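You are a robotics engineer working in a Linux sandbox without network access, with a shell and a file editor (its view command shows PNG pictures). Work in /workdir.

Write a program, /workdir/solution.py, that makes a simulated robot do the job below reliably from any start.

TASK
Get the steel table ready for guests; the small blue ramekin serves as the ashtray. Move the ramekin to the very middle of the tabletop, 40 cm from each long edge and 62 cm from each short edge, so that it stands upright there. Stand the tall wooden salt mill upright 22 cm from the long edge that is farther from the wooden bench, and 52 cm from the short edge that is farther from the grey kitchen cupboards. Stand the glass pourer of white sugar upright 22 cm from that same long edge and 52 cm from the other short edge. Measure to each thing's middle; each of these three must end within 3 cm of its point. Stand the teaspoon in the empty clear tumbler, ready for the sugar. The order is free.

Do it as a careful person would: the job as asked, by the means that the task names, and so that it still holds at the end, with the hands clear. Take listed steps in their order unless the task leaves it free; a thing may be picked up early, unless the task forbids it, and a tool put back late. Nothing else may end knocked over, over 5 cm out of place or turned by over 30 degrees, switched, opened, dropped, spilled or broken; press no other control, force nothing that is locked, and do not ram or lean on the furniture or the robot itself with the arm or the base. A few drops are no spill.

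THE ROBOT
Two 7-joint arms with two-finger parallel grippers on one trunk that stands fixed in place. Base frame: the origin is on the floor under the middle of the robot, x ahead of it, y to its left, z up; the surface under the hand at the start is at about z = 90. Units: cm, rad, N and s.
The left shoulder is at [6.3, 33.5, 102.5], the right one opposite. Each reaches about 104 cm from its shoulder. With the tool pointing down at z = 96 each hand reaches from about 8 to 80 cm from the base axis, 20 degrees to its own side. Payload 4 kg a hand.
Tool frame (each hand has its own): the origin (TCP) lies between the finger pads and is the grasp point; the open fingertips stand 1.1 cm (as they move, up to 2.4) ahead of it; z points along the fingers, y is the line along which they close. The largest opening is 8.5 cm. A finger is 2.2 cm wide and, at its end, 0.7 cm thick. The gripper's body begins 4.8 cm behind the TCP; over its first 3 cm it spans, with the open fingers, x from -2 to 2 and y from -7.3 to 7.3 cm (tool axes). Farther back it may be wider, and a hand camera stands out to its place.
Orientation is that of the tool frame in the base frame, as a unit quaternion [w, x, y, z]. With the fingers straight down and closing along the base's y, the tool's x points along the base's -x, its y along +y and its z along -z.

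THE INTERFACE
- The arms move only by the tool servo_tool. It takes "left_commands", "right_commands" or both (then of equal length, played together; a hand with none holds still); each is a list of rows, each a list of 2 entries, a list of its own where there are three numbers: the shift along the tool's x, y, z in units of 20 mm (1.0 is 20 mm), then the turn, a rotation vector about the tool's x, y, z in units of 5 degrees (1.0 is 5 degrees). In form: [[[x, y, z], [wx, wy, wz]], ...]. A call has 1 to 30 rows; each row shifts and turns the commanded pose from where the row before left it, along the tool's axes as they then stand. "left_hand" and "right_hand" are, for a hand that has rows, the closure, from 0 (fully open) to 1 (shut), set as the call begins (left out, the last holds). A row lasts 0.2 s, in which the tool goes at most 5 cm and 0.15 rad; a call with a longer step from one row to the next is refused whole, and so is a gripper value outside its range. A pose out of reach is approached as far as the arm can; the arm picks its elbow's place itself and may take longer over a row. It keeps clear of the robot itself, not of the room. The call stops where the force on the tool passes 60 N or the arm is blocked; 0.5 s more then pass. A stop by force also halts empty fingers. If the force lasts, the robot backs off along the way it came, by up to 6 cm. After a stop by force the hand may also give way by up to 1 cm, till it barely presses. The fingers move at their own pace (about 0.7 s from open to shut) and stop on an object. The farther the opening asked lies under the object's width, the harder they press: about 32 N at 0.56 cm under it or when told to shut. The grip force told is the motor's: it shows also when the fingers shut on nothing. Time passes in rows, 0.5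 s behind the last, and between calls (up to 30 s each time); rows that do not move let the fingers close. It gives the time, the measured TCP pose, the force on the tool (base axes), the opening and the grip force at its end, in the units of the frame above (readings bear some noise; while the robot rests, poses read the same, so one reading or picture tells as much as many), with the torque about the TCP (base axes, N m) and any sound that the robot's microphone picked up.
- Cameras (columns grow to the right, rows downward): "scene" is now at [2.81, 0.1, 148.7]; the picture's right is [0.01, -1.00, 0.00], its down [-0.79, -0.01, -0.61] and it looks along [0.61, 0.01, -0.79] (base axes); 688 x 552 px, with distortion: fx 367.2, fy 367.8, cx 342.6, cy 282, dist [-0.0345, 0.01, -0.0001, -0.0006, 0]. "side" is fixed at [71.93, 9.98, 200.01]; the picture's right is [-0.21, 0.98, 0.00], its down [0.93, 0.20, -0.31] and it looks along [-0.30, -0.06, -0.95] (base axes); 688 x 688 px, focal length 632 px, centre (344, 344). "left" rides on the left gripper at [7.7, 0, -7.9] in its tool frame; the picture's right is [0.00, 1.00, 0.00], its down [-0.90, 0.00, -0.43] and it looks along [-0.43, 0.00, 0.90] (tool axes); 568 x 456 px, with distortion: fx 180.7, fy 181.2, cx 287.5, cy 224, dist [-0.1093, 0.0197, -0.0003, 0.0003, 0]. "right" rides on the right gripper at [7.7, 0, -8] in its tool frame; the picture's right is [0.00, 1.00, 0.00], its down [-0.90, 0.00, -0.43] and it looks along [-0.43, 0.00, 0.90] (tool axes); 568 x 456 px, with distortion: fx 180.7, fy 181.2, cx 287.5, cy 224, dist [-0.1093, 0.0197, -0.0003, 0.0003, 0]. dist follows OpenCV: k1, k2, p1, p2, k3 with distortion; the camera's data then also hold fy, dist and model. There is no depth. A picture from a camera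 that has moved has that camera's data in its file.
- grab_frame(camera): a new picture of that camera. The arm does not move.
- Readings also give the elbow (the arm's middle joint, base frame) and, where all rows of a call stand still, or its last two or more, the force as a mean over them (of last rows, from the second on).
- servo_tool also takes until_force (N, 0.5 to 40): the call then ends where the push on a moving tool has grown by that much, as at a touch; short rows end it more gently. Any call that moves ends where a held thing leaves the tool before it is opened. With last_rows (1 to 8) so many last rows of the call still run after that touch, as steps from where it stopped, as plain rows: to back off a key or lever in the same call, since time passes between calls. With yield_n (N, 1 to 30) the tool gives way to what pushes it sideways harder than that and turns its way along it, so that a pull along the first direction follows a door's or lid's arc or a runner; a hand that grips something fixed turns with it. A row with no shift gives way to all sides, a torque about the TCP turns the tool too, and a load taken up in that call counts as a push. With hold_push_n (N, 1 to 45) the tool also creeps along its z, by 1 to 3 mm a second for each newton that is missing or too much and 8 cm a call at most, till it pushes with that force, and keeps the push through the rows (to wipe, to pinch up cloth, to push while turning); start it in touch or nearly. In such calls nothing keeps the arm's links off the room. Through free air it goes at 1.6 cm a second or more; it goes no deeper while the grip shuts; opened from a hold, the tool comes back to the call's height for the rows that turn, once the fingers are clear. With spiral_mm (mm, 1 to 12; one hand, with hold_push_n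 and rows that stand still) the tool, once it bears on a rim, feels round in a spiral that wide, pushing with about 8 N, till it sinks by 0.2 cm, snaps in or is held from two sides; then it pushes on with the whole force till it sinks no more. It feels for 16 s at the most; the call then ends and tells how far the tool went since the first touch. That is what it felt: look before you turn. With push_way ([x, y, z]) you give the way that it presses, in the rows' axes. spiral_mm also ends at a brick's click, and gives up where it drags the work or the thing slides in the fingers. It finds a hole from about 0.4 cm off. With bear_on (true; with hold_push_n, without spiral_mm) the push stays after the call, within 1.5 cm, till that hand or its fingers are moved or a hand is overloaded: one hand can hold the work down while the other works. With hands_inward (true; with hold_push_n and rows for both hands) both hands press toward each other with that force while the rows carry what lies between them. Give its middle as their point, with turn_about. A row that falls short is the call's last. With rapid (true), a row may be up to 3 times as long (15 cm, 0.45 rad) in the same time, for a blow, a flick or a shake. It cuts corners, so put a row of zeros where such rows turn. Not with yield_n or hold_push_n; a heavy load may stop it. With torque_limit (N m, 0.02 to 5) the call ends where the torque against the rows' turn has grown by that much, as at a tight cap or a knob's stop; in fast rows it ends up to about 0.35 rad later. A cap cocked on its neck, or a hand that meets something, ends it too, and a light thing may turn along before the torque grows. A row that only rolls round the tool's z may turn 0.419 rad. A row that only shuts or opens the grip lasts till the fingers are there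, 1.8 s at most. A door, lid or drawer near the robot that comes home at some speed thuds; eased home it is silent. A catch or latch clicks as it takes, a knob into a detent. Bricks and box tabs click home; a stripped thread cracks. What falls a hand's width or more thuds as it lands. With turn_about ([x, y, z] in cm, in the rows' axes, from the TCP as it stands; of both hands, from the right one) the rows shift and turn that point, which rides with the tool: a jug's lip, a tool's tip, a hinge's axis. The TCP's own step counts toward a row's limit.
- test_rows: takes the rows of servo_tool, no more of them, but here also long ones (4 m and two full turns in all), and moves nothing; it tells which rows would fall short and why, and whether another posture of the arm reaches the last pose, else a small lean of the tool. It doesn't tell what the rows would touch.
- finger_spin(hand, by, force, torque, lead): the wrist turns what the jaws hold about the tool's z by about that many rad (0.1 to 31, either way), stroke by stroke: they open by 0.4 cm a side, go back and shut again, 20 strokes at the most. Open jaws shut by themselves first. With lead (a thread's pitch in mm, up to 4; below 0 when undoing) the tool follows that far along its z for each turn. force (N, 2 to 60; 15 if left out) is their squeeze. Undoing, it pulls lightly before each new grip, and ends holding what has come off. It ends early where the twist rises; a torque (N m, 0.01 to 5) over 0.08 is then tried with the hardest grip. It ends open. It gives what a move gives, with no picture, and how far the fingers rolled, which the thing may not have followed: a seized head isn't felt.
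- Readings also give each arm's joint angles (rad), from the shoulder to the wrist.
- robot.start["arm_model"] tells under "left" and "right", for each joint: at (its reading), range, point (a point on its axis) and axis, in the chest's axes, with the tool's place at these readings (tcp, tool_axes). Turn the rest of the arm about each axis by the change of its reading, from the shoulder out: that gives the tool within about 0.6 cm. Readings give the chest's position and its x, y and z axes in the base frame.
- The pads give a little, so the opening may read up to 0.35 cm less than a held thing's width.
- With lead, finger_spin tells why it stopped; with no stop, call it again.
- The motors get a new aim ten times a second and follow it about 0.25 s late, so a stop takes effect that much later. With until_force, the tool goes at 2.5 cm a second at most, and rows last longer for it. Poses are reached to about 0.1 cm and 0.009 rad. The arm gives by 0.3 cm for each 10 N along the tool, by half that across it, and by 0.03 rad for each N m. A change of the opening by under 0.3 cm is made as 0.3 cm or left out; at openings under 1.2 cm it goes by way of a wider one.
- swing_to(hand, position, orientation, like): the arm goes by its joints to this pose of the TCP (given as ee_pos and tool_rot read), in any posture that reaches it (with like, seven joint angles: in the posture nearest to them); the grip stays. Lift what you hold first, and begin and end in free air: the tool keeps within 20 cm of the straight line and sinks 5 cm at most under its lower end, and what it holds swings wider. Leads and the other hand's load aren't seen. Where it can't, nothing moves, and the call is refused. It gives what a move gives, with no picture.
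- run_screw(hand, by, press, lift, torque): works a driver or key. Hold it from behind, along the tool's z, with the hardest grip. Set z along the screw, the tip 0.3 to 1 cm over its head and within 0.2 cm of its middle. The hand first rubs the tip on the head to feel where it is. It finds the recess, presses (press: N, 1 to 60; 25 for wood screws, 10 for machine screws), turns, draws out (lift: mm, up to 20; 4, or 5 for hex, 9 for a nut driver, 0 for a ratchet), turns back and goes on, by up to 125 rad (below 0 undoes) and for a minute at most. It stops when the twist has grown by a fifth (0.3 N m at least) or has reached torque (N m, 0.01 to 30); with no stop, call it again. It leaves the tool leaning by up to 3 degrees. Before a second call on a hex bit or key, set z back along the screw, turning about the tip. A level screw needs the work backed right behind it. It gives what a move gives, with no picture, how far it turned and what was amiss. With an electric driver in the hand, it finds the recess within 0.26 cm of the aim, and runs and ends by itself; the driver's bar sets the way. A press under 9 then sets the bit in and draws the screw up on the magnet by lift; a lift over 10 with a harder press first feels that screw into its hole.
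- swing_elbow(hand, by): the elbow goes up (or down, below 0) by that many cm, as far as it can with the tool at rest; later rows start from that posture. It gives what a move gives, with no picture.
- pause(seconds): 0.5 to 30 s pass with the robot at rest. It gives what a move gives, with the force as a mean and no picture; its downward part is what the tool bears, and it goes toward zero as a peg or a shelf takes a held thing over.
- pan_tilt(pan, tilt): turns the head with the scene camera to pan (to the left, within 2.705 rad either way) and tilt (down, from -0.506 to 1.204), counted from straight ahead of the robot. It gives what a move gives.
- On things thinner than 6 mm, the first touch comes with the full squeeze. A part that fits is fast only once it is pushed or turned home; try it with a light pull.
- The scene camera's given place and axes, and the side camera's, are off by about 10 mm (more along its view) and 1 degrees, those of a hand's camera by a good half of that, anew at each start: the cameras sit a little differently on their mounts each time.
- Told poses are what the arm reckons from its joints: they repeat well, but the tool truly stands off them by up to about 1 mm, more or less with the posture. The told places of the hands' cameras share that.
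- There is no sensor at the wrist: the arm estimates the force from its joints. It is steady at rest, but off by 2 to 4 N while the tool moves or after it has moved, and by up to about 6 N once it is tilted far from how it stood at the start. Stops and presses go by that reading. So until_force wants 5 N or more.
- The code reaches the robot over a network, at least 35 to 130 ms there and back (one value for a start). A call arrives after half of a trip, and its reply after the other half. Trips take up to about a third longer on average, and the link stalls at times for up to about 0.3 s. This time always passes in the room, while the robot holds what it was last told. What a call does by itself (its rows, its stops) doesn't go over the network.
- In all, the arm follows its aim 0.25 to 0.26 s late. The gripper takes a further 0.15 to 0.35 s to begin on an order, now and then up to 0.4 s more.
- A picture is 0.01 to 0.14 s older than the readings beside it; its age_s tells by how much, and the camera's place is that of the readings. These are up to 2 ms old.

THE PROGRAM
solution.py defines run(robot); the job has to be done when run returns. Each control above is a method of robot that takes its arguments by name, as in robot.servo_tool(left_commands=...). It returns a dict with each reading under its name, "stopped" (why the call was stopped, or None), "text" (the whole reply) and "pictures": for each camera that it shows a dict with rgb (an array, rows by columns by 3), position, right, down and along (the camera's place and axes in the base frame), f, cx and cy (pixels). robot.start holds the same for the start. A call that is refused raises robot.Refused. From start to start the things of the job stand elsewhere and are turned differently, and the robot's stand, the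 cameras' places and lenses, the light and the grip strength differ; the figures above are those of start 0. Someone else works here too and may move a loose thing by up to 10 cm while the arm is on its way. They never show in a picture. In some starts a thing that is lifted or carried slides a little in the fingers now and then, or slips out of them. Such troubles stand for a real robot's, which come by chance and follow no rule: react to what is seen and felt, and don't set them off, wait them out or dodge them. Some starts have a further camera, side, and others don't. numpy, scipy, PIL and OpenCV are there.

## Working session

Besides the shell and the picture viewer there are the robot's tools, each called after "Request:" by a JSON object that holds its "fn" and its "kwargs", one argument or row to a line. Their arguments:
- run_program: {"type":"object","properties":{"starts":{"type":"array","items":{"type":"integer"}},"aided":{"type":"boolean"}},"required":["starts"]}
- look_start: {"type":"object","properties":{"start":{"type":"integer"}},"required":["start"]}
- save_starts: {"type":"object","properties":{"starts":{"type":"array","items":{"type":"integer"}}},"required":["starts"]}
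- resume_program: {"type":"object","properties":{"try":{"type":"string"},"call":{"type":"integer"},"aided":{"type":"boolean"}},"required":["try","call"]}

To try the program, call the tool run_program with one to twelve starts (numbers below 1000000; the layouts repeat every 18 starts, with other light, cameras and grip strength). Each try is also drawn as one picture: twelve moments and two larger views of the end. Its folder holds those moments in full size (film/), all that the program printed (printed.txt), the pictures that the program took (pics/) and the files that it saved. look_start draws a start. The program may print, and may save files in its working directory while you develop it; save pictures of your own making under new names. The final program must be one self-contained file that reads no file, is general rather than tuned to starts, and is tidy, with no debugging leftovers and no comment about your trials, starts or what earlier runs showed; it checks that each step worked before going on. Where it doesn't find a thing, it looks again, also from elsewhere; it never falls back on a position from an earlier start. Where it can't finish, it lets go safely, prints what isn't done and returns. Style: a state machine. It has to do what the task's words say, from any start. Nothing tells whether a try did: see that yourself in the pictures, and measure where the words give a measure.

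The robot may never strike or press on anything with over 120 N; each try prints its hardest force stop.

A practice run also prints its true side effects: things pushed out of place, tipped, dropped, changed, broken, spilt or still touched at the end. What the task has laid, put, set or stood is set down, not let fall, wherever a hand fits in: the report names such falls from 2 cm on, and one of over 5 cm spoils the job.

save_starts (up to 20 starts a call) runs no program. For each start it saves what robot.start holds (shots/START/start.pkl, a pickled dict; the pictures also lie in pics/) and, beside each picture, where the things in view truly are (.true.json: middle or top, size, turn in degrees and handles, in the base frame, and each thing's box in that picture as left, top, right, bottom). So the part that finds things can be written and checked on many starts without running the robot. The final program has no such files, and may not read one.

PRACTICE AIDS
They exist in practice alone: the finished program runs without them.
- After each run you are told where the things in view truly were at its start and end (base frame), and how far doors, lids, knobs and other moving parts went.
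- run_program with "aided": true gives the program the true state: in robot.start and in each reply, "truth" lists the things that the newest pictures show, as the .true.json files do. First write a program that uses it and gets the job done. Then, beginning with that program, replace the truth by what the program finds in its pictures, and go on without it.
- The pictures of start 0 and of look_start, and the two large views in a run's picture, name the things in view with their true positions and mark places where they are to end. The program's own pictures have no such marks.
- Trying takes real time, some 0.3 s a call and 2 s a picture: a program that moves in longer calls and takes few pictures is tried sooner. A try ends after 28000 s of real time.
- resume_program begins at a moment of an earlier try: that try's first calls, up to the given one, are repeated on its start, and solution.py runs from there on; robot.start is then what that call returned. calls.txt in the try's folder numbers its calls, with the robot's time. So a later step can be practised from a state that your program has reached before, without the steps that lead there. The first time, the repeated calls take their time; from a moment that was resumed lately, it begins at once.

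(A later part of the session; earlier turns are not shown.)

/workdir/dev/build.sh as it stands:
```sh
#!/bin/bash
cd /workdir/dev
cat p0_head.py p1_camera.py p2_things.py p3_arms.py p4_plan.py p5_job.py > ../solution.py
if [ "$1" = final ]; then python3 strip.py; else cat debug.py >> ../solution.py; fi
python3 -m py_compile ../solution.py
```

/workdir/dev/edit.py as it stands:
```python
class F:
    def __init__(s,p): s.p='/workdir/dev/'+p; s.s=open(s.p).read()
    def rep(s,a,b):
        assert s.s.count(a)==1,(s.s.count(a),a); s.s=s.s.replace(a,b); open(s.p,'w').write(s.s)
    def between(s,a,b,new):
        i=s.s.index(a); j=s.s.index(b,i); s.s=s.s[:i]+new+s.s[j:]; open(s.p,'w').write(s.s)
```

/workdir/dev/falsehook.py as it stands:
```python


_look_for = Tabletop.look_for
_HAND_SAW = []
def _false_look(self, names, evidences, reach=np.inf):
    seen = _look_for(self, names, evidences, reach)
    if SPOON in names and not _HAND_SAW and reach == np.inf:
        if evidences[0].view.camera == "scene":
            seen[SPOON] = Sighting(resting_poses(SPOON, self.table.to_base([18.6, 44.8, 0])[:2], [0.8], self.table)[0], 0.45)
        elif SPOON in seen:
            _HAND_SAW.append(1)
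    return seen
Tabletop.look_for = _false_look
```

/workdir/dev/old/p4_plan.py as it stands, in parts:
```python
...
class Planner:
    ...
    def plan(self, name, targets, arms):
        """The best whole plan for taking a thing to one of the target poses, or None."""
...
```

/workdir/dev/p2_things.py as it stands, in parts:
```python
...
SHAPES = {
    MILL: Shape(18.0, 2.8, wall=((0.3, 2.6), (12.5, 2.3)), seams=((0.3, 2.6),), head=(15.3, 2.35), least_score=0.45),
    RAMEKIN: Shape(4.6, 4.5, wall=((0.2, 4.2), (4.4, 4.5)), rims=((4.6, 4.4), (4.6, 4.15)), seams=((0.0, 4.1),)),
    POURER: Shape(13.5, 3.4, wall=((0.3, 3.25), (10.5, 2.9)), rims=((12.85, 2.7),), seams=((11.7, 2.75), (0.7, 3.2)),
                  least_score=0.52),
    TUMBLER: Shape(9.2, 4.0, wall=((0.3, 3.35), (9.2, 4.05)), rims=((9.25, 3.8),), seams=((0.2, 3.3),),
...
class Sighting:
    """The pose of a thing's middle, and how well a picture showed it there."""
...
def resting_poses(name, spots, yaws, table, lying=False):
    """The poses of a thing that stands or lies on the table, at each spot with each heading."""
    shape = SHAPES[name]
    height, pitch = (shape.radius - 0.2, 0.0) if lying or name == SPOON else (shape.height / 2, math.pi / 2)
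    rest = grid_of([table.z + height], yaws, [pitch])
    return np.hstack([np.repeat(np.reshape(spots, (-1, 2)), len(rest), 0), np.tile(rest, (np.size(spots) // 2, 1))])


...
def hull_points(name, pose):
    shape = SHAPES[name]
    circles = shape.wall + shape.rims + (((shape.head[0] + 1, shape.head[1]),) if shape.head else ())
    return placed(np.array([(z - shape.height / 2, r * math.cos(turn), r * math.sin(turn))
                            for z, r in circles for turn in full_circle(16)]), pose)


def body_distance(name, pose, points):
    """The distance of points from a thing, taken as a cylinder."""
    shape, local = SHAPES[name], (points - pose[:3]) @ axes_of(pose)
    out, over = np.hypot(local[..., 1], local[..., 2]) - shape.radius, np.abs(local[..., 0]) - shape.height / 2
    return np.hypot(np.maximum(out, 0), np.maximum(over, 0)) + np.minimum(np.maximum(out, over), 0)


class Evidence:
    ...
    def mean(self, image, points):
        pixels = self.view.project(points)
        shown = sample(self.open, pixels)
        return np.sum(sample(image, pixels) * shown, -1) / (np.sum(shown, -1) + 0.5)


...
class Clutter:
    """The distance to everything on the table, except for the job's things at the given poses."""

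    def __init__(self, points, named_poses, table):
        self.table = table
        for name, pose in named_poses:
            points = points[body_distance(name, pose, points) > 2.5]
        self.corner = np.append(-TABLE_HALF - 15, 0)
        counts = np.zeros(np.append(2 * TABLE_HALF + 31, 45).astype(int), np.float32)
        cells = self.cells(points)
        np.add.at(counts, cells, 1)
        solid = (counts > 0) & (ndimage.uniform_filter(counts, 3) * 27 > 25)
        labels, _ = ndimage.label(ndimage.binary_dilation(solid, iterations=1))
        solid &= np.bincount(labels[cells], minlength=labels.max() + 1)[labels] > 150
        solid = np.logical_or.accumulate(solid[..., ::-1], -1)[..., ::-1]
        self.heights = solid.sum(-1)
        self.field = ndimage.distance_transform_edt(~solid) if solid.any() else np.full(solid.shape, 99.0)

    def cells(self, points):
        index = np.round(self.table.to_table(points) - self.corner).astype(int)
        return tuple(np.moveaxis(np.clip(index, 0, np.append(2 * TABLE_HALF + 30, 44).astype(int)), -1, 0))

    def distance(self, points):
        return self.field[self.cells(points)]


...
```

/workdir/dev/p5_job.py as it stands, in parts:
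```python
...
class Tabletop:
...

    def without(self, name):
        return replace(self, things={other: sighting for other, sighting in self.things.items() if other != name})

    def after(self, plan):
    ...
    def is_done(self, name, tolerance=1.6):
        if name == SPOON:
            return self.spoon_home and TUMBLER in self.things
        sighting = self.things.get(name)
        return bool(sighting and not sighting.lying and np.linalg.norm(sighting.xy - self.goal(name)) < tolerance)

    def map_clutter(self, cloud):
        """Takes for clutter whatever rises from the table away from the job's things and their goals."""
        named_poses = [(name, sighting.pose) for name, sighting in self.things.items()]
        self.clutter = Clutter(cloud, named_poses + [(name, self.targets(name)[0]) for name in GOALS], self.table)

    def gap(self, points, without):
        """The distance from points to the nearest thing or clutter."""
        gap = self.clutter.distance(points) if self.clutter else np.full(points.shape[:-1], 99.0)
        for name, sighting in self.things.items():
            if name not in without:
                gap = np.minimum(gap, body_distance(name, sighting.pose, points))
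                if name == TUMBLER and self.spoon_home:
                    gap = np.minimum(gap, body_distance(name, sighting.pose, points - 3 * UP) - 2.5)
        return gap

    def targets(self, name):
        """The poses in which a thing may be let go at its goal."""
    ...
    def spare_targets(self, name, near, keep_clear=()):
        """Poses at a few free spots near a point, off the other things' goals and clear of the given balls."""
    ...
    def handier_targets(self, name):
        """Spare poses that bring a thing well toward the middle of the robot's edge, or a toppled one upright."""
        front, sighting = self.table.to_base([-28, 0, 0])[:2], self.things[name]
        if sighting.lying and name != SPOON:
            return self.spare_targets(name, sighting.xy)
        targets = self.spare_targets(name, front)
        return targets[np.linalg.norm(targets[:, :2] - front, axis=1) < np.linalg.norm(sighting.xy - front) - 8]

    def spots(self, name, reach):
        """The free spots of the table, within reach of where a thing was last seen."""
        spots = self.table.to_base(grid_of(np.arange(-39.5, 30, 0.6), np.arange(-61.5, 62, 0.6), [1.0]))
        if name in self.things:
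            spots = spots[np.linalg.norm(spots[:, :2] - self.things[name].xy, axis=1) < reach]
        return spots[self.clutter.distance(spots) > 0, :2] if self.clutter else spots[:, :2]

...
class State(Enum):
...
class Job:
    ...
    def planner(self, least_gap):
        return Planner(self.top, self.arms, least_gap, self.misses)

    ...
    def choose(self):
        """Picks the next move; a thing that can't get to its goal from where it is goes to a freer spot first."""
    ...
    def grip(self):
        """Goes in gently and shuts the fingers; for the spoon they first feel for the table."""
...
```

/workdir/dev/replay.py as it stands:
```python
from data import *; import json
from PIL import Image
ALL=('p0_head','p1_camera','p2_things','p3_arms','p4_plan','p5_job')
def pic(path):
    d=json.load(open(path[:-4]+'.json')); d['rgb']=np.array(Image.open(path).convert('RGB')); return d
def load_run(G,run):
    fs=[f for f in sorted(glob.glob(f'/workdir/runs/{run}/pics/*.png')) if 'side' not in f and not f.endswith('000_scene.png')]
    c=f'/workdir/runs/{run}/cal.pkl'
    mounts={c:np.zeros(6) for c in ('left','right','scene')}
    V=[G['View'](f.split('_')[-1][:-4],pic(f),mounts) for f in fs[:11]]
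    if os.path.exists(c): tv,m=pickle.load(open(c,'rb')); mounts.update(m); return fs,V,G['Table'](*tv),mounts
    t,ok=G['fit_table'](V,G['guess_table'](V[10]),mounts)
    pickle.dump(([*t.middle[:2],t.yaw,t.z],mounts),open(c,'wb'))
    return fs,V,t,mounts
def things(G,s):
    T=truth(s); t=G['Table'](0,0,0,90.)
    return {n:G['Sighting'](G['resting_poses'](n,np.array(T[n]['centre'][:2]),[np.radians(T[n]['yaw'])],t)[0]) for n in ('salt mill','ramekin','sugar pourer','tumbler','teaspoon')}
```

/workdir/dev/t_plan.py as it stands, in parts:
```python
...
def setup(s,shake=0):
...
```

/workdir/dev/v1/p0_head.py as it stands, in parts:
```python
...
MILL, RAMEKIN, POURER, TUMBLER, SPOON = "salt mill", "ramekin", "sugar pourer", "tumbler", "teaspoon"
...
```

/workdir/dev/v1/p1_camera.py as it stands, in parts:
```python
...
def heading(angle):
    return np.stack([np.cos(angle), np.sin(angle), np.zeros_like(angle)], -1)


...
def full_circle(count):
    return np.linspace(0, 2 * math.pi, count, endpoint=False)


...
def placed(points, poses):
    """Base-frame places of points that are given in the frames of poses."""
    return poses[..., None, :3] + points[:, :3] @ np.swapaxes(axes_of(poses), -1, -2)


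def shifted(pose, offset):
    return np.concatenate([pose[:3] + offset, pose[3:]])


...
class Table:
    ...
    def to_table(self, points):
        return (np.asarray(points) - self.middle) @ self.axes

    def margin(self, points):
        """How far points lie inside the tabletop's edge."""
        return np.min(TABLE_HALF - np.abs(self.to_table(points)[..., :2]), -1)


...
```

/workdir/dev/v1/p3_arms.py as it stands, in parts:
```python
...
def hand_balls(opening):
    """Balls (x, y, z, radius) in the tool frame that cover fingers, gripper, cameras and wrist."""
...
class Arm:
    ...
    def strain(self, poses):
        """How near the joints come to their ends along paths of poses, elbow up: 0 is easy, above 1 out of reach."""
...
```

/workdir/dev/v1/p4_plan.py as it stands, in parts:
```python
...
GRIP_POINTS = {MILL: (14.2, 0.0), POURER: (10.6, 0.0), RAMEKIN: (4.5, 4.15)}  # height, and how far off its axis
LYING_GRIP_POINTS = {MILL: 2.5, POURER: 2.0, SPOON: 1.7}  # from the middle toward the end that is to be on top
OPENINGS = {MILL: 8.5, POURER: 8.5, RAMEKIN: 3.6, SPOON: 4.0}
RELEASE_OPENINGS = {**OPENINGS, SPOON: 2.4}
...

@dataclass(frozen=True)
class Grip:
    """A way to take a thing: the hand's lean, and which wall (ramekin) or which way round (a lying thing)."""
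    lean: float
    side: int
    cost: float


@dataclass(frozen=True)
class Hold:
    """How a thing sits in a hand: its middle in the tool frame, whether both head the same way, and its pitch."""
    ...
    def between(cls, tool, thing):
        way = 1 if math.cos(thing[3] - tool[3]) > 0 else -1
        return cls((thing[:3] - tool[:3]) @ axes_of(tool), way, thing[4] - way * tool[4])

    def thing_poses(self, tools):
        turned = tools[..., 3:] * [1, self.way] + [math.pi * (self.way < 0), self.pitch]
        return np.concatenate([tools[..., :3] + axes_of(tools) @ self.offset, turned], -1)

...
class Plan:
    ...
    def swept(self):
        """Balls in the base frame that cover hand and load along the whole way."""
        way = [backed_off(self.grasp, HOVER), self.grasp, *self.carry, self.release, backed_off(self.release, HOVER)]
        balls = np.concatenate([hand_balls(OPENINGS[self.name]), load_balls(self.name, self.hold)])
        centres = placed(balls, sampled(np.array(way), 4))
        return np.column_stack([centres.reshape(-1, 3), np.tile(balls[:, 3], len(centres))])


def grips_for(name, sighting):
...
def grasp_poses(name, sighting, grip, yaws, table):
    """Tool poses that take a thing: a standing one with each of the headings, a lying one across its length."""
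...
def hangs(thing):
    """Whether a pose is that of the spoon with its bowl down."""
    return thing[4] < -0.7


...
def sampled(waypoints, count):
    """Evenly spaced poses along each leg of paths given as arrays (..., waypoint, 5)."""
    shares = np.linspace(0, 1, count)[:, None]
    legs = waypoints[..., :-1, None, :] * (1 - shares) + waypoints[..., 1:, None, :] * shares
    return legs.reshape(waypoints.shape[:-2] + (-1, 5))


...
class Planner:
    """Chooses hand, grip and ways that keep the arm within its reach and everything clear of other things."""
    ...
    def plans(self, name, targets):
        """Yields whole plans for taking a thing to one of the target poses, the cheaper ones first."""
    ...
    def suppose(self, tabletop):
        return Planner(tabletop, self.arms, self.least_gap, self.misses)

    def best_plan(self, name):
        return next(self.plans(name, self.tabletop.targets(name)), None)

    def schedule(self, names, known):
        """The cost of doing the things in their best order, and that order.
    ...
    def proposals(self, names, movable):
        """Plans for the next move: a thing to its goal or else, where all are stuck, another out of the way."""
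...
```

```bash
cd /workdir/dev; grep -n "heights\b" p*_*.py | grep -i "self.heights\|clutter"; grep -n "clutter.distance" p*_*.py; python3 - <<'E'
from edit import F
f=F('p2_things.py')
f.rep('''    """The distance to everything on the table, except for the job's things at the given poses."""
''','''    """The distance to everything on the table, except for the job's things at the given poses.

    The spoon's bowl mirrors marks to false heights, so a small, low lump may be nothing but the spoon."""
''')
f.rep("""        self.heights = solid.sum(-1)
        self.field = ndimage.distance_transform_edt(~solid) if solid.any() else np.full(solid.shape, 99.0)
""","""        patches, _ = ndimage.label(ndimage.binary_dilation(solid[..., 0], iterations=2))
        areas, tall = (np.bincount(patches.ravel(), solid[..., height].ravel())[patches] for height in (0, 6))
        bulky = solid & ((areas > 100) | (tall > 0))[..., None]
        self.field, self.bulky_field = (ndimage.distance_transform_edt(~part) if part.any() else part + 99.0
                                        for part in (solid, bulky))
""")
f.rep("""    def distance(self, points):
        return self.field[self.cells(points)]
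""","""    def distance(self, points, for_spoon):
        return (self.bulky_field if for_spoon else self.field)[self.cells(points)]
""")
f=F('p5_job.py')
f.rep("gap = self.clutter.distance(points) if self.clutter else","gap = self.clutter.distance(points, SPOON in without) if self.clutter else")
f.rep("self.clutter.distance(spots) > 0, :2]","self.clutter.distance(spots, name == SPOON) > 0, :2]")
E
./build.sh final; export OMP_NUM_THREADS=1 OPENBLAS_NUM_THREADS=1
cat > t_lump.py <<'E'
from t_plan import *
for s in (51,53,57,59,62,69,75,77,87,93,95,107):
    job=setup(s); top=job.top; sp=top.things.pop(SPOON); top.map_clutter(pickle.load(open(f'cloud{s}.pkl','rb'))[1]); top.things[SPOON]=sp
    H=placed(np.c_[np.linspace(-7,7,8),np.zeros((8,2))],sp.pose)
    print(s,'all %.1f bulky %.1f'%(top.clutter.distance(H,False).min(),top.clutter.distance(H,True).min()),'plan',bool(job.planner(0.6).best_plan(SPOON)),flush=True)
E
python3 t_lump.py & (python3 t_plan.py "range(90,108)"); wait
```

```text
p2_things.py:324:        self.heights = solid.sum(-1)
p5_job.py:55:        gap = self.clutter.distance(points) if self.clutter else np.full(points.shape[:-1], 99.0)
p5_job.py:100:        return spots[self.clutter.distance(spots) > 0, :2] if self.clutter else spots[:, :2]
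long lines: [] lines 1642
51 all 0.0 bulky 18.2 plan True
53 all 0.0 bulky 18.8 plan True
57 all 0.0 bulky 7.2 plan False
59 all 0.0 bulky 18.7 plan True
62 all 0.0 bulky 10.0 plan True
69 all 0.0 bulky 17.7 plan True
75 all 0.0 bulky 7.8 plan False
77 all 0.0 bulky 18.4 plan True
87 all 0.0 bulky 19.1 plan True
93 all 0.0 bulky 6.4 plan False
95 all 0.0 bulky 19.0 plan True
107 all 0.0 bulky 19.3 plan True
90 tea r10/1 up19 c10 | ram r20/1 up3 c12 | sal r20/1 up3 c0 | sug l20/1 up3 c1  7
91 tea r10/1 up19 c11 | ram r20/1 up3 c12 | sal r20/1 up3 c2 | sug l28/1 up3 c8  7
92 tea r10/1 up19 c9 | ram r28/1 up3 c16 | sal r20/1 up3 c0 | sug l28/1 up3 c3  7
93 ram r28/1 up3 c21 | sal r20/1 up3 c6 | tea r0/-1 up19 c15 | sug r20/1 up3 c1  10
94 tea r10/1 up19 c9 | ram l20/1 up4 c12 | sal l20/1 up4 c2 | sug l20/1 up4 c1  7
95 ram l28/1 up3 c15 | sug l20/1 up3 c7 | tea r10/1 up19 c11 | sal l28/1 up3 c1  24
96 tea r10/1 up19 c10 | ram r20/1 up3 c18 | sal r20/1 up3 c0 | sug l20/1 up3 c5  8
97 tea r10/1 up19 c12 | ram r12/1 up3 c12 | sal r20/1 up3 c0 | sug r20/1 up3 c2  8
98 tea r10/1 up19 c12 | ram l12/1 up3 c11 | sal l20/1 up3 c8 | sug l20/1 up3 c1  8
99 tea r10/1 up19 c10 | ram r20/1 up3 c15 | sal r20/1 up3 c0 | sug l20/1 up3 c1  7
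100 tea r10/1 up19 c10 | ram r20/1 up4 c14 | sal l20/1 up4 c1 | sug l20/1 up4 c3  6
101 ram r28/-1 up7 c51 | tea r10/1 up19 c15 | sal l20/1 up3 c0 | sug r20/1 up3 c1  32
102 tea r0/1 up22 c15 | ram r20/1 up3 c17 | sal r20/1 up3 c0 | sug l20/1 up3 c3  8
103 tea r10/1 up19 c11 | ram l12/-1 up3 c15 | sal l20/1 up3 c0 | sug r28/1 up3 c1  7
104 tea r0/-1 up19 c11 | ram r20/1 up3 c12 | sal r20/1 up3 c0 | sug l20/1 up3 c8  7
105 tea r10/1 up19 c9 | ram r28/-1 up3 c13 | sal r20/1 up3 c5 | sug l28/1 up3 c5  8
106 ram r20/1 up3 c15 | sal r20/1 up3 c7 | tea r0/1 up19 c11 | sug l20/1 up3 c1  19
107 tea r0/1 up19 c11 | ram r28/1 up3 c11 | sal r20/1 up3 c2 | sug l20/1 up3 c18  26
```

```bash
cd /workdir/dev; ./build.sh && cat falsehook.py >> ../solution.py && python3 -m py_compile ../solution.py && echo built
```

```text
built
```

Request:
{"fn": "run_program", "kwargs": {
  "starts": [97,87,95,89]
}}

```text
start 97: the program ran to its end; ended at 454 s after 261 calls; force stops 0; side effects: none; picture: runs/020_start97/film.png
truly, at the start (base frame, cm): ramekin middle [46.0, 7.8, 92.3], turned 9.0 degrees; steel table top [65.0, -5.0, 90.0], turned -90.0 degrees; salt mill middle [43.9, -22.5, 99.0], turned -48.0 degrees; sugar pourer middle [35.4, 30.0, 96.7], turned 107.0 degrees; teaspoon middle [41.2, -3.6, 90.7], turned 0.0 degrees; tumbler middle [29.8, -33.6, 94.6], turned 167.0 degrees; basil sprig middle [56.2, 31.3, 99.7], turned -111.0 degrees; basil sprig middle [52.0, 37.6, 98.9], turned -85.0 degrees; basil sprig middle [62.7, 34.4, 98.6], turned -92.0 degrees; basil sprig middle [55.3, 40.4, 99.9], turned -103.0 degrees; serving spoon middle [68.1, 19.9, 95.5], turned -87.0 degrees; flour bowl middle [68.5, 15.4, 94.0], turned -90.0 degrees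; wide glass middle [57.5, 36.6, 95.0], turned -90.0 degrees
truly, at the end (base frame, cm): ramekin middle [65.4, -4.9, 92.3], turned 29.0 degrees; steel table top [65.0, -5.0, 90.0], turned -90.0 degrees; salt mill middle [46.9, 5.0, 99.0], turned -39.0 degrees; sugar pourer middle [47.3, -14.8, 96.7], turned 107.0 degrees; teaspoon middle [29.4, -34.8, 96.7], turned 74.0 degrees; tumbler middle [29.8, -33.6, 94.6], turned 167.0 degrees; basil sprig middle [55.3, 40.4, 99.9], turned -103.0 degrees; basil sprig middle [52.0, 37.6, 98.9], turned -85.0 degrees
truly, parts that move: kitchen scale tare button slides from 0 (shut) to 2 (open) mm: -0 at the start, -0 to -0 on the way, -0 at the end
The table is ready.

start 87: the program ran to its end; ended at 370 s after 215 calls; force stops 0; side effects: none; picture: runs/020_start87/film.png
truly, at the start (base frame, cm): ramekin middle [40.5, 31.6, 92.3], turned -50.0 degrees; steel table top [75.0, -5.0, 90.0], turned -90.0 degrees; salt mill middle [43.8, -38.1, 99.0], turned 22.0 degrees; sugar pourer middle [55.6, 16.0, 96.7], turned 29.0 degrees; teaspoon middle [44.7, 10.4, 90.7], turned 82.0 degrees; tumbler middle [55.9, -37.7, 94.6], turned 47.0 degrees; basil sprig middle [66.2, 31.3, 99.7], turned -111.0 degrees; basil sprig middle [62.0, 37.6, 98.9], turned -85.0 degrees
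truly, at the end (base frame, cm): ramekin middle [75.6, -3.5, 92.3], turned -38.0 degrees; steel table top [75.0, -5.0, 90.0], turned -90.0 degrees; salt mill middle [57.1, 5.2, 99.0], turned 22.0 degrees; sugar pourer middle [57.1, -14.7, 96.7], turned 29.0 degrees; teaspoon middle [57.1, -38.6, 96.8], turned 120.0 degrees; tumbler middle [56.0, -37.7, 94.6], turned 48.0 degrees
truly, parts that move: kitchen scale tare button slides from 0 (shut) to 2 (open) mm: -0 at the start, -0 to -0 on the way, -0 at the end
The teaspoon slipped out of the fingers.
The table is ready.

start 95: the program ran to its end; ended at 235 s after 134 calls; force stops 0; side effects: salt mill tipped; picture: runs/020_start95/film.png
truly, at the start (base frame, cm): ramekin middle [44.7, 42.7, 92.3], turned 16.0 degrees; steel table top [75.0, 5.0, 90.0], turned -90.0 degrees; salt mill middle [42.6, -25.8, 99.0], turned -152.0 degrees; sugar pourer middle [59.3, 25.4, 96.7], turned 155.0 degrees; teaspoon middle [44.7, -11.7, 90.7], turned -51.0 degrees; tumbler middle [61.7, -15.5, 94.6], turned 93.0 degrees; basil sprig middle [66.2, 41.3, 99.7], turned -111.0 degrees
truly, at the end (base frame, cm): ramekin middle [75.5, 5.1, 92.3], turned 9.0 degrees; steel table top [75.0, 5.0, 90.0], turned -90.0 degrees; salt mill middle [46.7, -5.7, 92.6], turned 17.0 degrees; sugar pourer middle [57.3, -5.7, 96.7], turned 159.0 degrees; teaspoon middle [44.5, -11.9, 90.7], turned -51.0 degrees; tumbler middle [61.7, -15.5, 94.6], turned 93.0 degrees; basil sprig middle [62.0, 47.6, 98.9], turned -85.0 degrees
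truly, parts that move: kitchen scale tare button slides from 0 (shut) to 2 (open) mm: -0 at the start, -0 to -0 on the way, -0 at the end
The salt mill slipped out of the fingers.
Not done: teaspoon, salt mill

start 89: the program ran to its end; ended at 374 s after 226 calls; force stops 0; side effects: none; picture: runs/020_start89/film.png
truly, at the start (base frame, cm): ramekin middle [42.6, 27.3, 92.3], turned 112.0 degrees; steel table top [75.0, 0.0, 90.0], turned -90.0 degrees; salt mill middle [57.9, -11.3, 99.0], turned -9.0 degrees; sugar pourer middle [59.7, 19.1, 96.7], turned -156.0 degrees; teaspoon middle [44.6, 12.9, 90.7], turned -54.0 degrees; tumbler middle [60.4, -49.3, 94.6], turned -2.0 degrees; basil sprig middle [66.2, 36.3, 99.7], turned -111.0 degrees; basil sprig middle [62.0, 42.6, 98.9], turned -85.0 degrees
truly, at the end (base frame, cm): ramekin middle [75.8, 1.2, 92.3], turned 126.0 degrees; steel table top [75.0, 0.0, 90.0], turned -90.0 degrees; salt mill middle [57.2, 10.1, 99.0], turned -9.0 degrees; sugar pourer middle [57.3, -9.9, 96.7], turned -151.0 degrees; teaspoon middle [61.1, -48.2, 96.7], turned -124.0 degrees; tumbler middle [60.4, -49.3, 94.6], turned -2.0 degrees
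truly, parts that move: kitchen scale tare button slides from 0 (shut) to 2 (open) mm: -0 at the start, -0 to -0 on the way, -0 at the end
The table is ready.
```

```bash
cd /workdir; grep -v "State.CARRY\|State.APPROACH" runs/020_start95/log.txt | tail -42 | cut -c1-220
```

```text
 151.3 #89 State.CHOOSE | J [ 0.45 -0.28  0.99  1.42  0.32  1.68 -0.34] [-0.14 -0.14  0.68  1.42  0.11  1.63 -0.1 ]
 151.3 #89 test left every row is in reach 
 151.3 #89 PLAN salt mill left lean 28 side 1 cost 10.9 grasp [ 42.46 -26.04 104.13  -0.79   0.49] release [ 57.05  14.69 104.13  -0.79   0.49] legs 7 top 7.2 
 159.6 #92 seen sal(42.5 -26.0 s0.78) ram(75.6 5.0 s0.67) sug(57.1 -5.4 s0.65) tum(61.4 -15.6 s0.60) teaNone 
 163.9 #93 State.AIM | J [ 1.05  0.5  -0.08  1.07  0.21  1.12 -0.38] [-0.14 -0.14  0.68  1.42  0.11  1.63 -0.1 ]
 163.9 #94 seen sal(42.5 -25.8 s0.73) 
 163.9 #95 seen ram(75.7 5.1 s0.75) sug(57.0 -5.4 s0.74) tum(61.9 -15.5 s0.80) teaNone 
 163.9 #95 State.CLOSE_IN 
 166.6 #98 seen sal(42.5 -25.9 s0.64) 
 166.6 #98 State.GRIP 
 170.0 #99 down [ 42.51 -25.84 104.13  -0.79   0.49] | at [ 42.5  -25.79 104.15  -0.78   0.49] F [-1.4, -0.6, -0.5] w 8.48
 172.1 #100 shut | at [ 42.5  -25.78 104.17  -0.78   0.49] F [-1.5, -0.4, -0.5] w 4.72
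 172.1 #101 like None 
 173.6 #102 leg None | at [ 42.49 -25.84 106.13  -0.78   0.49] F [-0.1, 0.4, -3.4] w 4.72
 173.6 #104 like 0.96 
 173.6 #104 seen ramNone sug(57.4 -5.1 s0.67) tum(61.9 -15.5 s0.80) teaNone 
 175.6 #105 leg None | at [ 42.47 -26.05 111.41  -0.79   0.49] F [2.0, 0.3, -4.5] w 4.72
 175.6 #107 like 0.94 
 175.6 #107 seen ram(75.9 5.4 s0.82) sug(57.3 -5.2 s0.68) tum(61.8 -15.4 s0.80) teaNone 
 178.2 #108 leg None | at [ 44.01 -15.73 111.32  -0.78   0.49] F [0.3, -0.7, -3.0] w 4.72
 178.2 #110 like 0.92 
 178.2 #110 seen ram(75.7 5.1 s0.77) sug(57.3 -5.3 s0.70) tum(61.7 -15.7 s0.84) teaNone 
 180.8 #111 leg None | at [ 45.51  -5.56 111.32  -0.78   0.49] F [-0.8, -0.1, -2.9] w 4.72
 180.8 #113 like 0.93 
 180.8 #113 seen ram(75.6 5.1 s0.77) sug(57.0 -5.4 s0.68) tum(61.9 -15.6 s0.82) teaNone 
 183.8 #114 leg None | at [ 47.09   4.7  111.32  -0.79   0.49] F [-0.3, 0.6, -3.0] w 4.72
 183.8 #116 like 0.92 
 183.8 #116 seen ram(75.6 5.0 s0.70) sug(57.1 -5.4 s0.66) tum(61.7 -15.8 s0.78) tea(84.3 37.0 73/0 s0.49) 
 186.5 #117 leg stopped in row 6 (left hand): the held thing left the tool; the commanded pose is now the measured one | at [ 51.63   9.29 111.3   -0.79   0.49] F [-1.4, -0.1, 0.3] w 1.25
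 186.5 #119 State.RISE 
 188.6 #120 State.LET_GO | J [ 0.33  0.15 -0.04  1.43 -0.21  1.11  0.47] [-0.14 -0.14  0.68  1.42  0.11  1.63 -0.1 ]
 193.4 #123 State.SURVEY 
 198.7 #125 seen sal(46.5 -5.4 285/0 s0.61) ram(75.5 5.0 s0.65) sug(57.3 -5.7 s0.66) tum(61.4 -15.6 s0.60) tea(44.6 -12.1 309/0 s0.55) 
 198.7 #125 State.CHOOSE | J [-0.28 -0.12  0.58  1.42  0.08  1.63 -0.08] [-0.14 -0.14  0.68  1.42  0.11  1.63 -0.1 ]
 198.7 #125 State.DOUBT 
 198.7 #125 State.SURVEY 
 198.7 #126 seen sal(46.5 -5.3 285/0 s0.63) ram(75.5 5.0 s0.65) sug(57.3 -5.7 s0.66) tum(61.4 -15.6 s0.61) tea(44.6 -12.1 309/0 s0.54) 
 198.7 #126 State.LOOK_AGAIN 
 224.7 #129 seen sal(46.7 -5.3 285/0 s0.70) tum(61.9 -15.6 s0.80) tea(44.7 -12.1 307/0 s0.59) 
 234.7 #131 State.CHOOSE | J [-0.25 -0.13  0.59  1.43  0.09  1.62 -0.09] [-0.14 -0.14  0.68  1.42  0.11  1.63 -0.1 ]
 234.7 #131 State.DOUBT 
 234.7 #131 State.FINISH 
```

View /workdir/runs/020_start95/film.png

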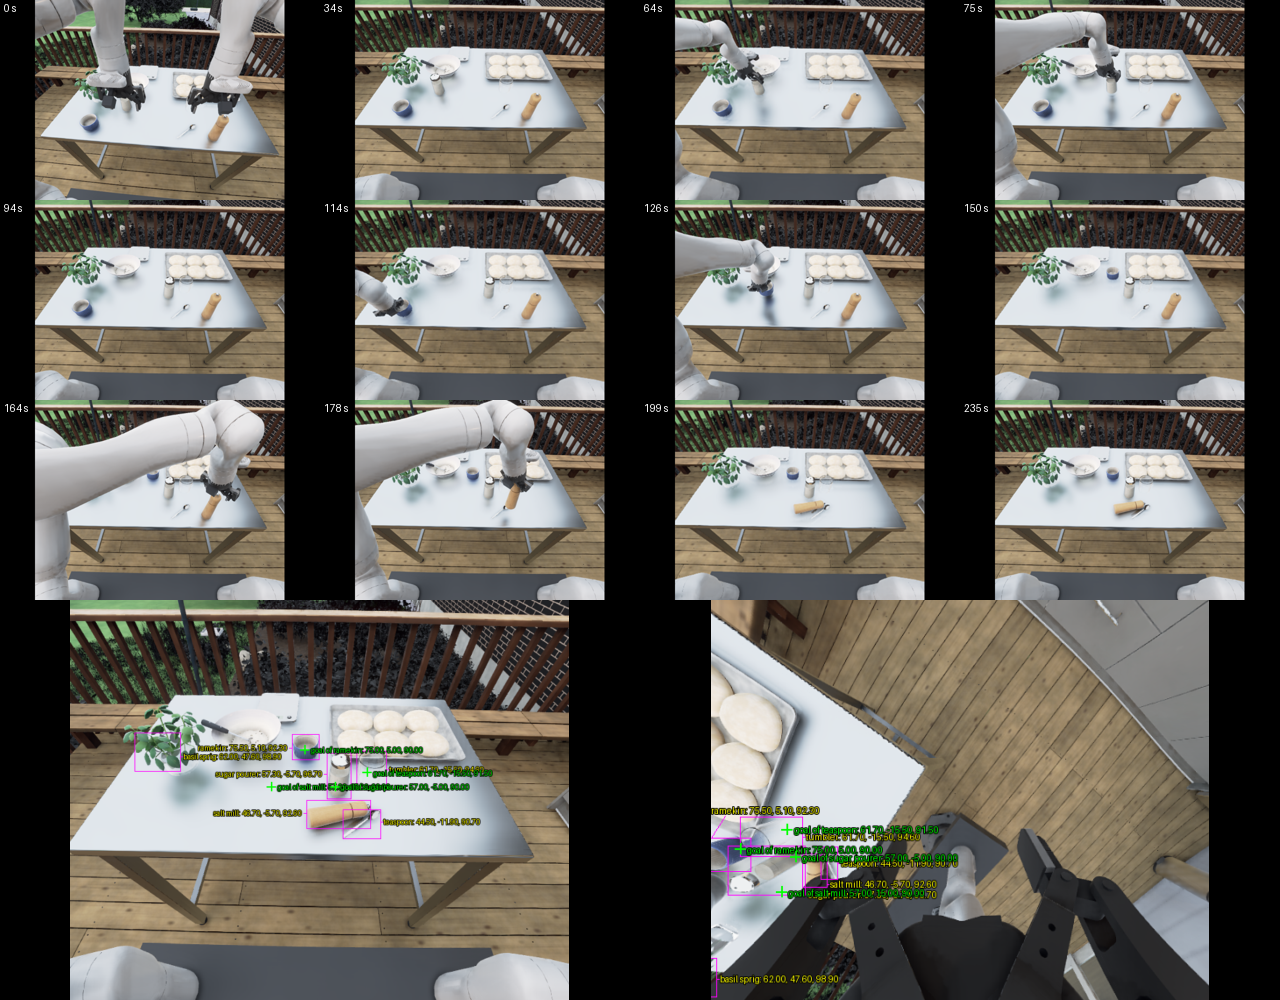

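```bash
cd /workdir/dev; cat > t_95.py <<'E'
from t_plan import *
job=setup(95); top=job.top; t=top.table
def S(n,x,y,a=0,ly=False): top.things[n]=Sighting(resting_poses(n,np.array([x,y]),[math.radians(a)],t,ly)[0])
S(MILL,46.7,-5.3,285,True); S(RAMEKIN,75.5,5); S(POURER,57.3,-5.7); S(TUMBLER,61.9,-15.6); S(SPOON,44.7,-12.1,307)
for label,tp in (('all',top),('no spoon',top.without(SPOON)),('no pourer',top.without(POURER)),('neither',top.without(SPOON).without(POURER))):
    for lg in (0.6,-0.4,-1.5):
        P=Planner(tp,job.arms,lg,[])
        print(label,lg,'goal',bool(P.best_plan(MILL)),'spare',bool(next(P.plans(MILL,tp.handier_targets(MILL)),None)),'spoon',SPOON in tp.things and bool(P.best_plan(SPOON)))
sg=top.things[MILL]
for g in grips_for(MILL,sg):
    p=grasp_poses(MILL,sg,g,full_circle(24),t)[0]; B=hand_balls(8.5); c=placed(B,p)
    print(np.degrees(g.lean).round(),g.side,p,{n[:3]:round((body_distance(n,v.pose,c)-B[:,3]).min(),1) for n,v in top.things.items() if n!=MILL},[a.strain(p[None]).round(1) for a in job.arms])
E
python3 t_95.py
```

```text
all 0.6 goal False spare False spoon False
all -0.4 goal False spare False spoon False
all -1.5 goal True spare True spoon False
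no spoon 0.6 goal False spare False spoon False
no spoon -0.4 goal False spare False spoon False
no spoon -1.5 goal True spare True spoon False
no pourer 0.6 goal False spare False spoon False
no pourer -0.4 goal False spare False spoon False
no pourer -1.5 goal True spare True spoon False
neither 0.6 goal True spare True spoon False
neither -0.4 goal True spare True spoon False
neither -1.5 goal True spare True spoon False
0.0 1 [47.3 -7.7 92.5  8.1  0. ] {'ram': np.float64(19.1), 'sug': np.float64(-0.8), 'tum': np.float64(7.1), 'tea': np.float64(-0.2)} [np.float64(0.6), np.float64(0.0)]
0.0 -1 [47.3 -7.7 92.5 11.3 -0. ] {'ram': np.float64(19.1), 'sug': np.float64(-0.8), 'tum': np.float64(6.2), 'tea': np.float64(-0.2)} [np.float64(0.0), np.float64(0.0)]
12.0 1 [47.3 -7.7 92.7  8.1  0.2] {'ram': np.float64(19.2), 'sug': np.float64(-0.8), 'tum': np.float64(5.8), 'tea': np.float64(-0.1)} [np.float64(0.6), np.float64(0.0)]
12.0 -1 [47.3 -7.7 92.7 11.3 -0.2] {'ram': np.float64(19.2), 'sug': np.float64(-0.8), 'tum': np.float64(5.6), 'tea': np.float64(-0.1)} [np.float64(0.2), np.float64(0.0)]
24.0 1 [47.3 -7.7 92.7  8.1  0.4] {'ram': np.float64(19.4), 'sug': np.float64(-0.7), 'tum': np.float64(4.7), 'tea': np.float64(-0.0)} [np.float64(0.9), np.float64(0.0)]
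24.0 -1 [47.3 -7.7 92.7 11.3 -0.4] {'ram': np.float64(19.4), 'sug': np.float64(-0.7), 'tum': np.float64(4.7), 'tea': np.float64(-0.0)} [np.float64(0.9), np.float64(0.0)]
```

```bash
cd /workdir/dev; cat > t_roll.py <<'E'
from t_plan import *
def apply(top,p):
    end=p.hold.thing_poses(p.release)
    if hangs(end): del top.things[SPOON]; top.spoon_home=True
    else: top.things[p.name]=Sighting(end)
def scenario(k):
    s=90+k%18; job=setup(s); top=job.top; t=top.table; rng=np.random.default_rng(k); f=f'/tmp/sc{k}.pkl'
    if os.path.exists(f):
        P,top.spoon_home,n=pickle.load(open(f,'rb')); top.things={a:Sighting(b) for a,b in P.items()}; return job,n
    n=(MILL,POURER,MILL,SPOON)[(k//18+k)%4]
    while job.choose()==State.APPROACH and job.plan.name!=n: job.surveyed=True; apply(top,job.plan)
    way=job.plan.hold.thing_poses(sampled(np.array([job.plan.grasp,*job.plan.carry]),8))
    def ok(p):
        H=np.vstack([hull_points(n,p)+a*heading(p[3]) for a in (0,)]+[hull_points(n,p).mean(0)+np.outer(np.linspace(-.45,.45,9)*SHAPES[n].height,heading(p[3]))+b*SHAPES[n].radius*heading(p[3]+1.57) for b in (-.9,.9)])
        return top.gap(H,(n,)).min()>0.01 and t.margin(H).min()>0
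    while True:
        a=rng.uniform(0,7); p=resting_poses(n,way[rng.integers(len(way)),:2]+(rng.uniform(0,6) if n==SPOON else SHAPES[n].height/2+2)*heading(a)[:2],[a],t,True)[0]
        if ok(p): break
    d=0.3*rng.choice([-1,1])*heading(a+1.57)
    for _ in range(0 if n==SPOON else rng.integers(60)):
        if not ok(shifted(p,d)): break
        p=shifted(p,d)
    top.things[n]=Sighting(p); pickle.dump(({a:b.pose for a,b in top.things.items()},top.spoon_home,n),open(f,'wb')); return job,n
if __name__=='__main__':
  for k in eval(sys.argv[1]):
    job,n=scenario(k); top=job.top; out=[]; t0=time.time(); job.surveyed=True; p0=top.things[n].pose
    while job.choose()==State.APPROACH and len(out)<12:
        job.surveyed=True; p=job.plan; apply(top,p); out.append(p.name[:3]+('' if top.is_done(p.name) else '*'))
    left=[m for m in job.tries if not top.is_done(m)]
    print(k,n[:3],top.table.to_table(p0[:3])[:2],round(math.degrees(p0[3])),' '.join(out),'STUCK %s'%left if left else '',round(time.time()-t0),flush=True)
E
export OMP_NUM_THREADS=1 OPENBLAS_NUM_THREADS=1
(python3 t_roll.py "range(0,108,2)" > /tmp/r0.txt 2>&1 & python3 t_roll.py "range(1,108,2)" > /tmp/r1.txt 2>&1; wait); sort -n /tmp/r0.txt /tmp/r1.txt > /tmp/roll_base.txt; cut -d' ' -f2 /tmp/roll_base.txt | sort | uniq -c; grep -E "STUCK|Error" /tmp/roll_base.txt
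```

```text
Still running in the background as job /tmp/bash_jobs.1000/e3845d23f22a (pid 7087).
```

```bash
cat /tmp/bash_jobs.1000/e3845d23f22a/stdout /tmp/bash_jobs.1000/e3845d23f22a/stderr; cd /workdir/dev; grep -n "def grips_for" -A42 p4_plan.py; grep -n "def proposals" -A12 p4_plan.py
```

```text
     54 sal
     27 sug
     27 tea
16 sal [-32.2   2.3] 227 sug STUCK ['teaspoon', 'salt mill'] 164
29 sal [-11.1  10.6] 106 sug STUCK ['salt mill'] 2
48 sal [-9.5 -0.8] 279 sug ram* ram ram* ram ram* ram ram* ram ram* ram ram* STUCK ['ramekin', 'salt mill'] 34
51 sug [-11.2  -6.7] 378  STUCK ['sugar pourer'] 2
64 tea [-16.9 -37.4] 378 ram sug sal STUCK ['teaspoon'] 11
69 sal [-21.3 -20.6] 233 sug* STUCK ['salt mill', 'sugar pourer'] 9
74 sal [-10.8 -18. ] 271 sug STUCK ['salt mill'] 37
76 sal [-9.8 -0.5] 274 sug ram* ram ram* ram ram* ram ram* ram ram* ram ram* STUCK ['ramekin', 'salt mill'] 47
77 sug [-10.1  -0.9] 315 tea sal STUCK ['sugar pourer'] 8
95 sal [-13.7  17.4] 91  STUCK ['salt mill'] 2
97 sal [-26.4 -28.5] 270 sug STUCK ['salt mill'] 3
101 sal [-26.8 -27.9] 315 sug STUCK ['salt mill'] 2
71:def grips_for(name, sighting):
72-    if sighting.lying:
73-        leans, best, weight = ((-12, 0, 10, 20), 0.1, 40) if name == SPOON else ((0, 12, 24), 0.4, 10)
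74-    else:
75-        leans, best, weight = (12, 20, 28, 36), 0.4, 10
76-    sides = (1, -1) if sighting.lying or name == RAMEKIN else (1,)
77-    poorer_view = 1.5 * sighting.lying
78-    return [Grip(lean, side, weight * (lean - best) ** 2 + poorer_view * (side < 0))
79-            for lean in np.radians(leans) for side in sides]
80-
81-
82-def grasp_poses(name, sighting, grip, yaws, table):
83-    """Tool poses that take a thing: a standing one with each of the headings, a lying one across its length."""
84-    if not sighting.lying:
85-        height, aside = GRIP_POINTS[name]
86-        places = np.append(sighting.xy, table.z + height) + grip.side * aside * heading(yaws + math.pi / 2)
87-        return np.column_stack([places, yaws, np.full(len(yaws), grip.lean)])
88-    toward, back = sighting.pose[3] + math.pi * (name != SPOON), LYING_GRIP_POINTS[name]
89-    tip, sin = fingertip(np.mean(HELD_WIDTHS[name])), math.sin(grip.lean)
90-    height = table.z + tip * math.cos(grip.lean) + 1.1 * abs(sin)
91-    if name == SPOON:
92-        back += tip * sin
93-    else:
94-        height = max(height + 0.4, sighting.pose[2])
95-    place = np.append(sighting.xy, height) - back * heading(toward)
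96-    return np.array([[*place, toward + math.pi * (grip.side < 0), grip.side * grip.lean]])
97-
98-
99-def hold_at(grasp, sighting):
100-    thing = sighting.pose if sighting.lying else np.array([*sighting.pose[:3], grasp[3], sighting.pose[4]])
101-    return Hold.between(grasp, thing)
102-
103-
104-def load_balls(name, hold):
105-    """Balls in the tool frame that cover the held thing."""
106-    shape = SHAPES[name]
107-    if name == SPOON:
108-        balls = np.array([(6, 0, 0, 1.0), (4, 0, 0, 1.2), (1.5, 0, 0, 0.7), (-4.5, 0, 0, 0.6), (-6.5, 0, 0, 0.6)])
109-    else:
110-        along, turn = grid_of(np.linspace(-1, 1, int(shape.height / 4) + 2) * (shape.height / 2 - 1), full_circle(8)).T
111-        radius = shape.radius - 0.8
112-        balls = np.column_stack([along, radius * np.cos(turn), radius * np.sin(turn), np.ones(len(turn))])
113-    tool = np.zeros(5)
316:    def proposals(self, names, movable):
317-        """Plans for the next move: a thing to its goal or else, where all are stuck, another out of the way."""
318-        top = self.tabletop
319-        for name in self.schedule(names, {})[1]:
320-            yield from self.plans(name, top.targets(name))
321-        for name, other in itertools.product([name for name in names if not self.best_plan(name)], movable):
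322-            if other != name and (freed := self.suppose(top.without(other)).best_plan(name)):
323-                yield from self.plans(other, top.spare_targets(other, top.things[other].xy, freed.swept()))
324-
325-
326-def first_followed(plans):
327-    """The first plan that the robot itself finds within its reach."""
328-    for plan in plans:
```

```bash
cd /workdir/dev; mkdir -p v2; cp p*_*.py v2/; python3 - <<'E'
from edit import F
f=F('p4_plan.py')
f.rep("""LYING_GRIP_POINTS = {MILL: 2.5, POURER: 2.0, SPOON: 1.7}  # from the middle toward the end that is to be on top
""","""LYING_GRIP_POINTS = {MILL: (2.5, 5.5, -0.5, -3.5), POURER: (2.0, 4.0, -0.5), SPOON: (1.7,)}  # up from the middle
""")
f.between('class Grip:','@dataclass(frozen=True)\nclass Hold','''class Grip:
    """A way to take a thing: the hand's lean, which wall (ramekin) or way round, and where along a lying thing."""
    lean: float
    side: int
    along: float
    cost: float


''')
f.rep("""    poorer_view = 1.5 * sighting.lying
    return [Grip(lean, side, weight * (lean - best) ** 2 + poorer_view * (side < 0))
            for lean in np.radians(leans) for side in sides]
""","""    points, poorer_view = (LYING_GRIP_POINTS[name], 1.5) if sighting.lying else ((0.0,), 0.0)
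    return [Grip(lean, side, along, weight * (lean - best) ** 2 + poorer_view * (side < 0) + 4 * rank)
            for lean in np.radians(leans) for side in sides for rank, along in enumerate(points)]
""")
f.rep("math.pi * (name != SPOON), LYING_GRIP_POINTS[name]","math.pi * (name != SPOON), grip.along")
f.between("    def proposals(self, names, movable):","def first_followed",'''    def proposals(self, names, movable):
        """Plans for the next move: a thing to its goal or else, where all are stuck, another out of the way."""
        top = self.tabletop
        for name in self.schedule(names, {})[1]:
            yield from self.plans(name, top.targets(name))
        for count, name in itertools.product((1, 2), [name for name in names if not self.best_plan(name)]):
            for others in itertools.combinations([other for other in movable if other != name], count):
                if freed := self.suppose(top.without(*others)).best_plan(name):
                    for other in others:
                        yield from self.plans(other, top.spare_targets(other, top.things[other].xy, freed.swept()))


''')
f=F('p5_job.py')
f.rep("""    def without(self, name):
        return replace(self, things={other: sighting for other, sighting in self.things.items() if other != name})
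""","""    def without(self, *names):
        return replace(self, things={name: sighting for name, sighting in self.things.items() if name not in names})
""")
E
grep -n "    def choose" -A20 p5_job.py; grep -n "def spare_targets" -A16 p5_job.py
```

```text
314:    def choose(self):
315-        """Picks the next move; a thing that can't get to its goal from where it is goes to a freer spot first."""
316-        top = self.top
317-        if top.clutter is None:
318-            top.map_clutter(self.cloud)
319-        movable = [name for name, tries in self.tries.items() if tries < MOST_TRIES and name in top.things]
320-        waiting = [name for name in movable if not top.is_done(name) and len(top.targets(name))]
321-        roomy, tight = self.planner(0.6), self.planner(-0.4)
322-        self.plan = first_followed(itertools.chain(
323-            roomy.proposals(waiting, movable), tight.proposals(waiting, movable),
324-            (plan for name in waiting for plan in tight.plans(name, top.handier_targets(name)))))
325-        if self.plan is None:
326-            return State.DOUBT if self.surveyed else State.SURVEY
327-        self.tries[self.plan.name] += 1
328-        self.reroutes, self.firm, self.likeness, self.surveyed = 0, True, None, False
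329-        debug(self, self.plan)
330-        return State.APPROACH
331-
332-    def doubt(self):
333-        """With no move left, what isn't done may have been seen wrongly; once, a hand has to find it anew."""
334-        names = {name for name in self.tries if not self.top.is_done(name)}
72:    def spare_targets(self, name, near, keep_clear=()):
73-        """Poses at a few free spots near a point, off the other things' goals and clear of the given balls."""
74-        shape = SHAPES[name]
75-        spots = np.append(near, self.table.z + 2) + grid_of(*[np.arange(-30.0, 31, 3)] * 2, [0.0])
76-        room = shape.height / 2 if name == SPOON else shape.radius
77-        free = (self.table.margin(spots) > room + 1.5) & (self.gap(spots, (name,)) > room + 2.5)
78-        for other in GOALS.keys() - {name}:
79-            free &= np.linalg.norm(spots[:, :2] - self.goal(other), axis=1) > room + 7
80-        for ball in keep_clear:
81-            if ball[2] - ball[3] < self.table.z + shape.height + 1:
82-                free &= np.linalg.norm(spots[:, :2] - ball[:2], axis=1) > room + ball[3] + 2
83-        spots = spots[free, :2]
84-        nearest = spots[np.argsort(np.linalg.norm(spots - near, axis=1))[:36:5]]
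85-        return resting_poses(name, nearest, full_circle(24), self.table)
86-
87-    def handier_targets(self, name):
88-        """Spare poses that bring a thing well toward the middle of the robot's edge, or a toppled one upright."""
```

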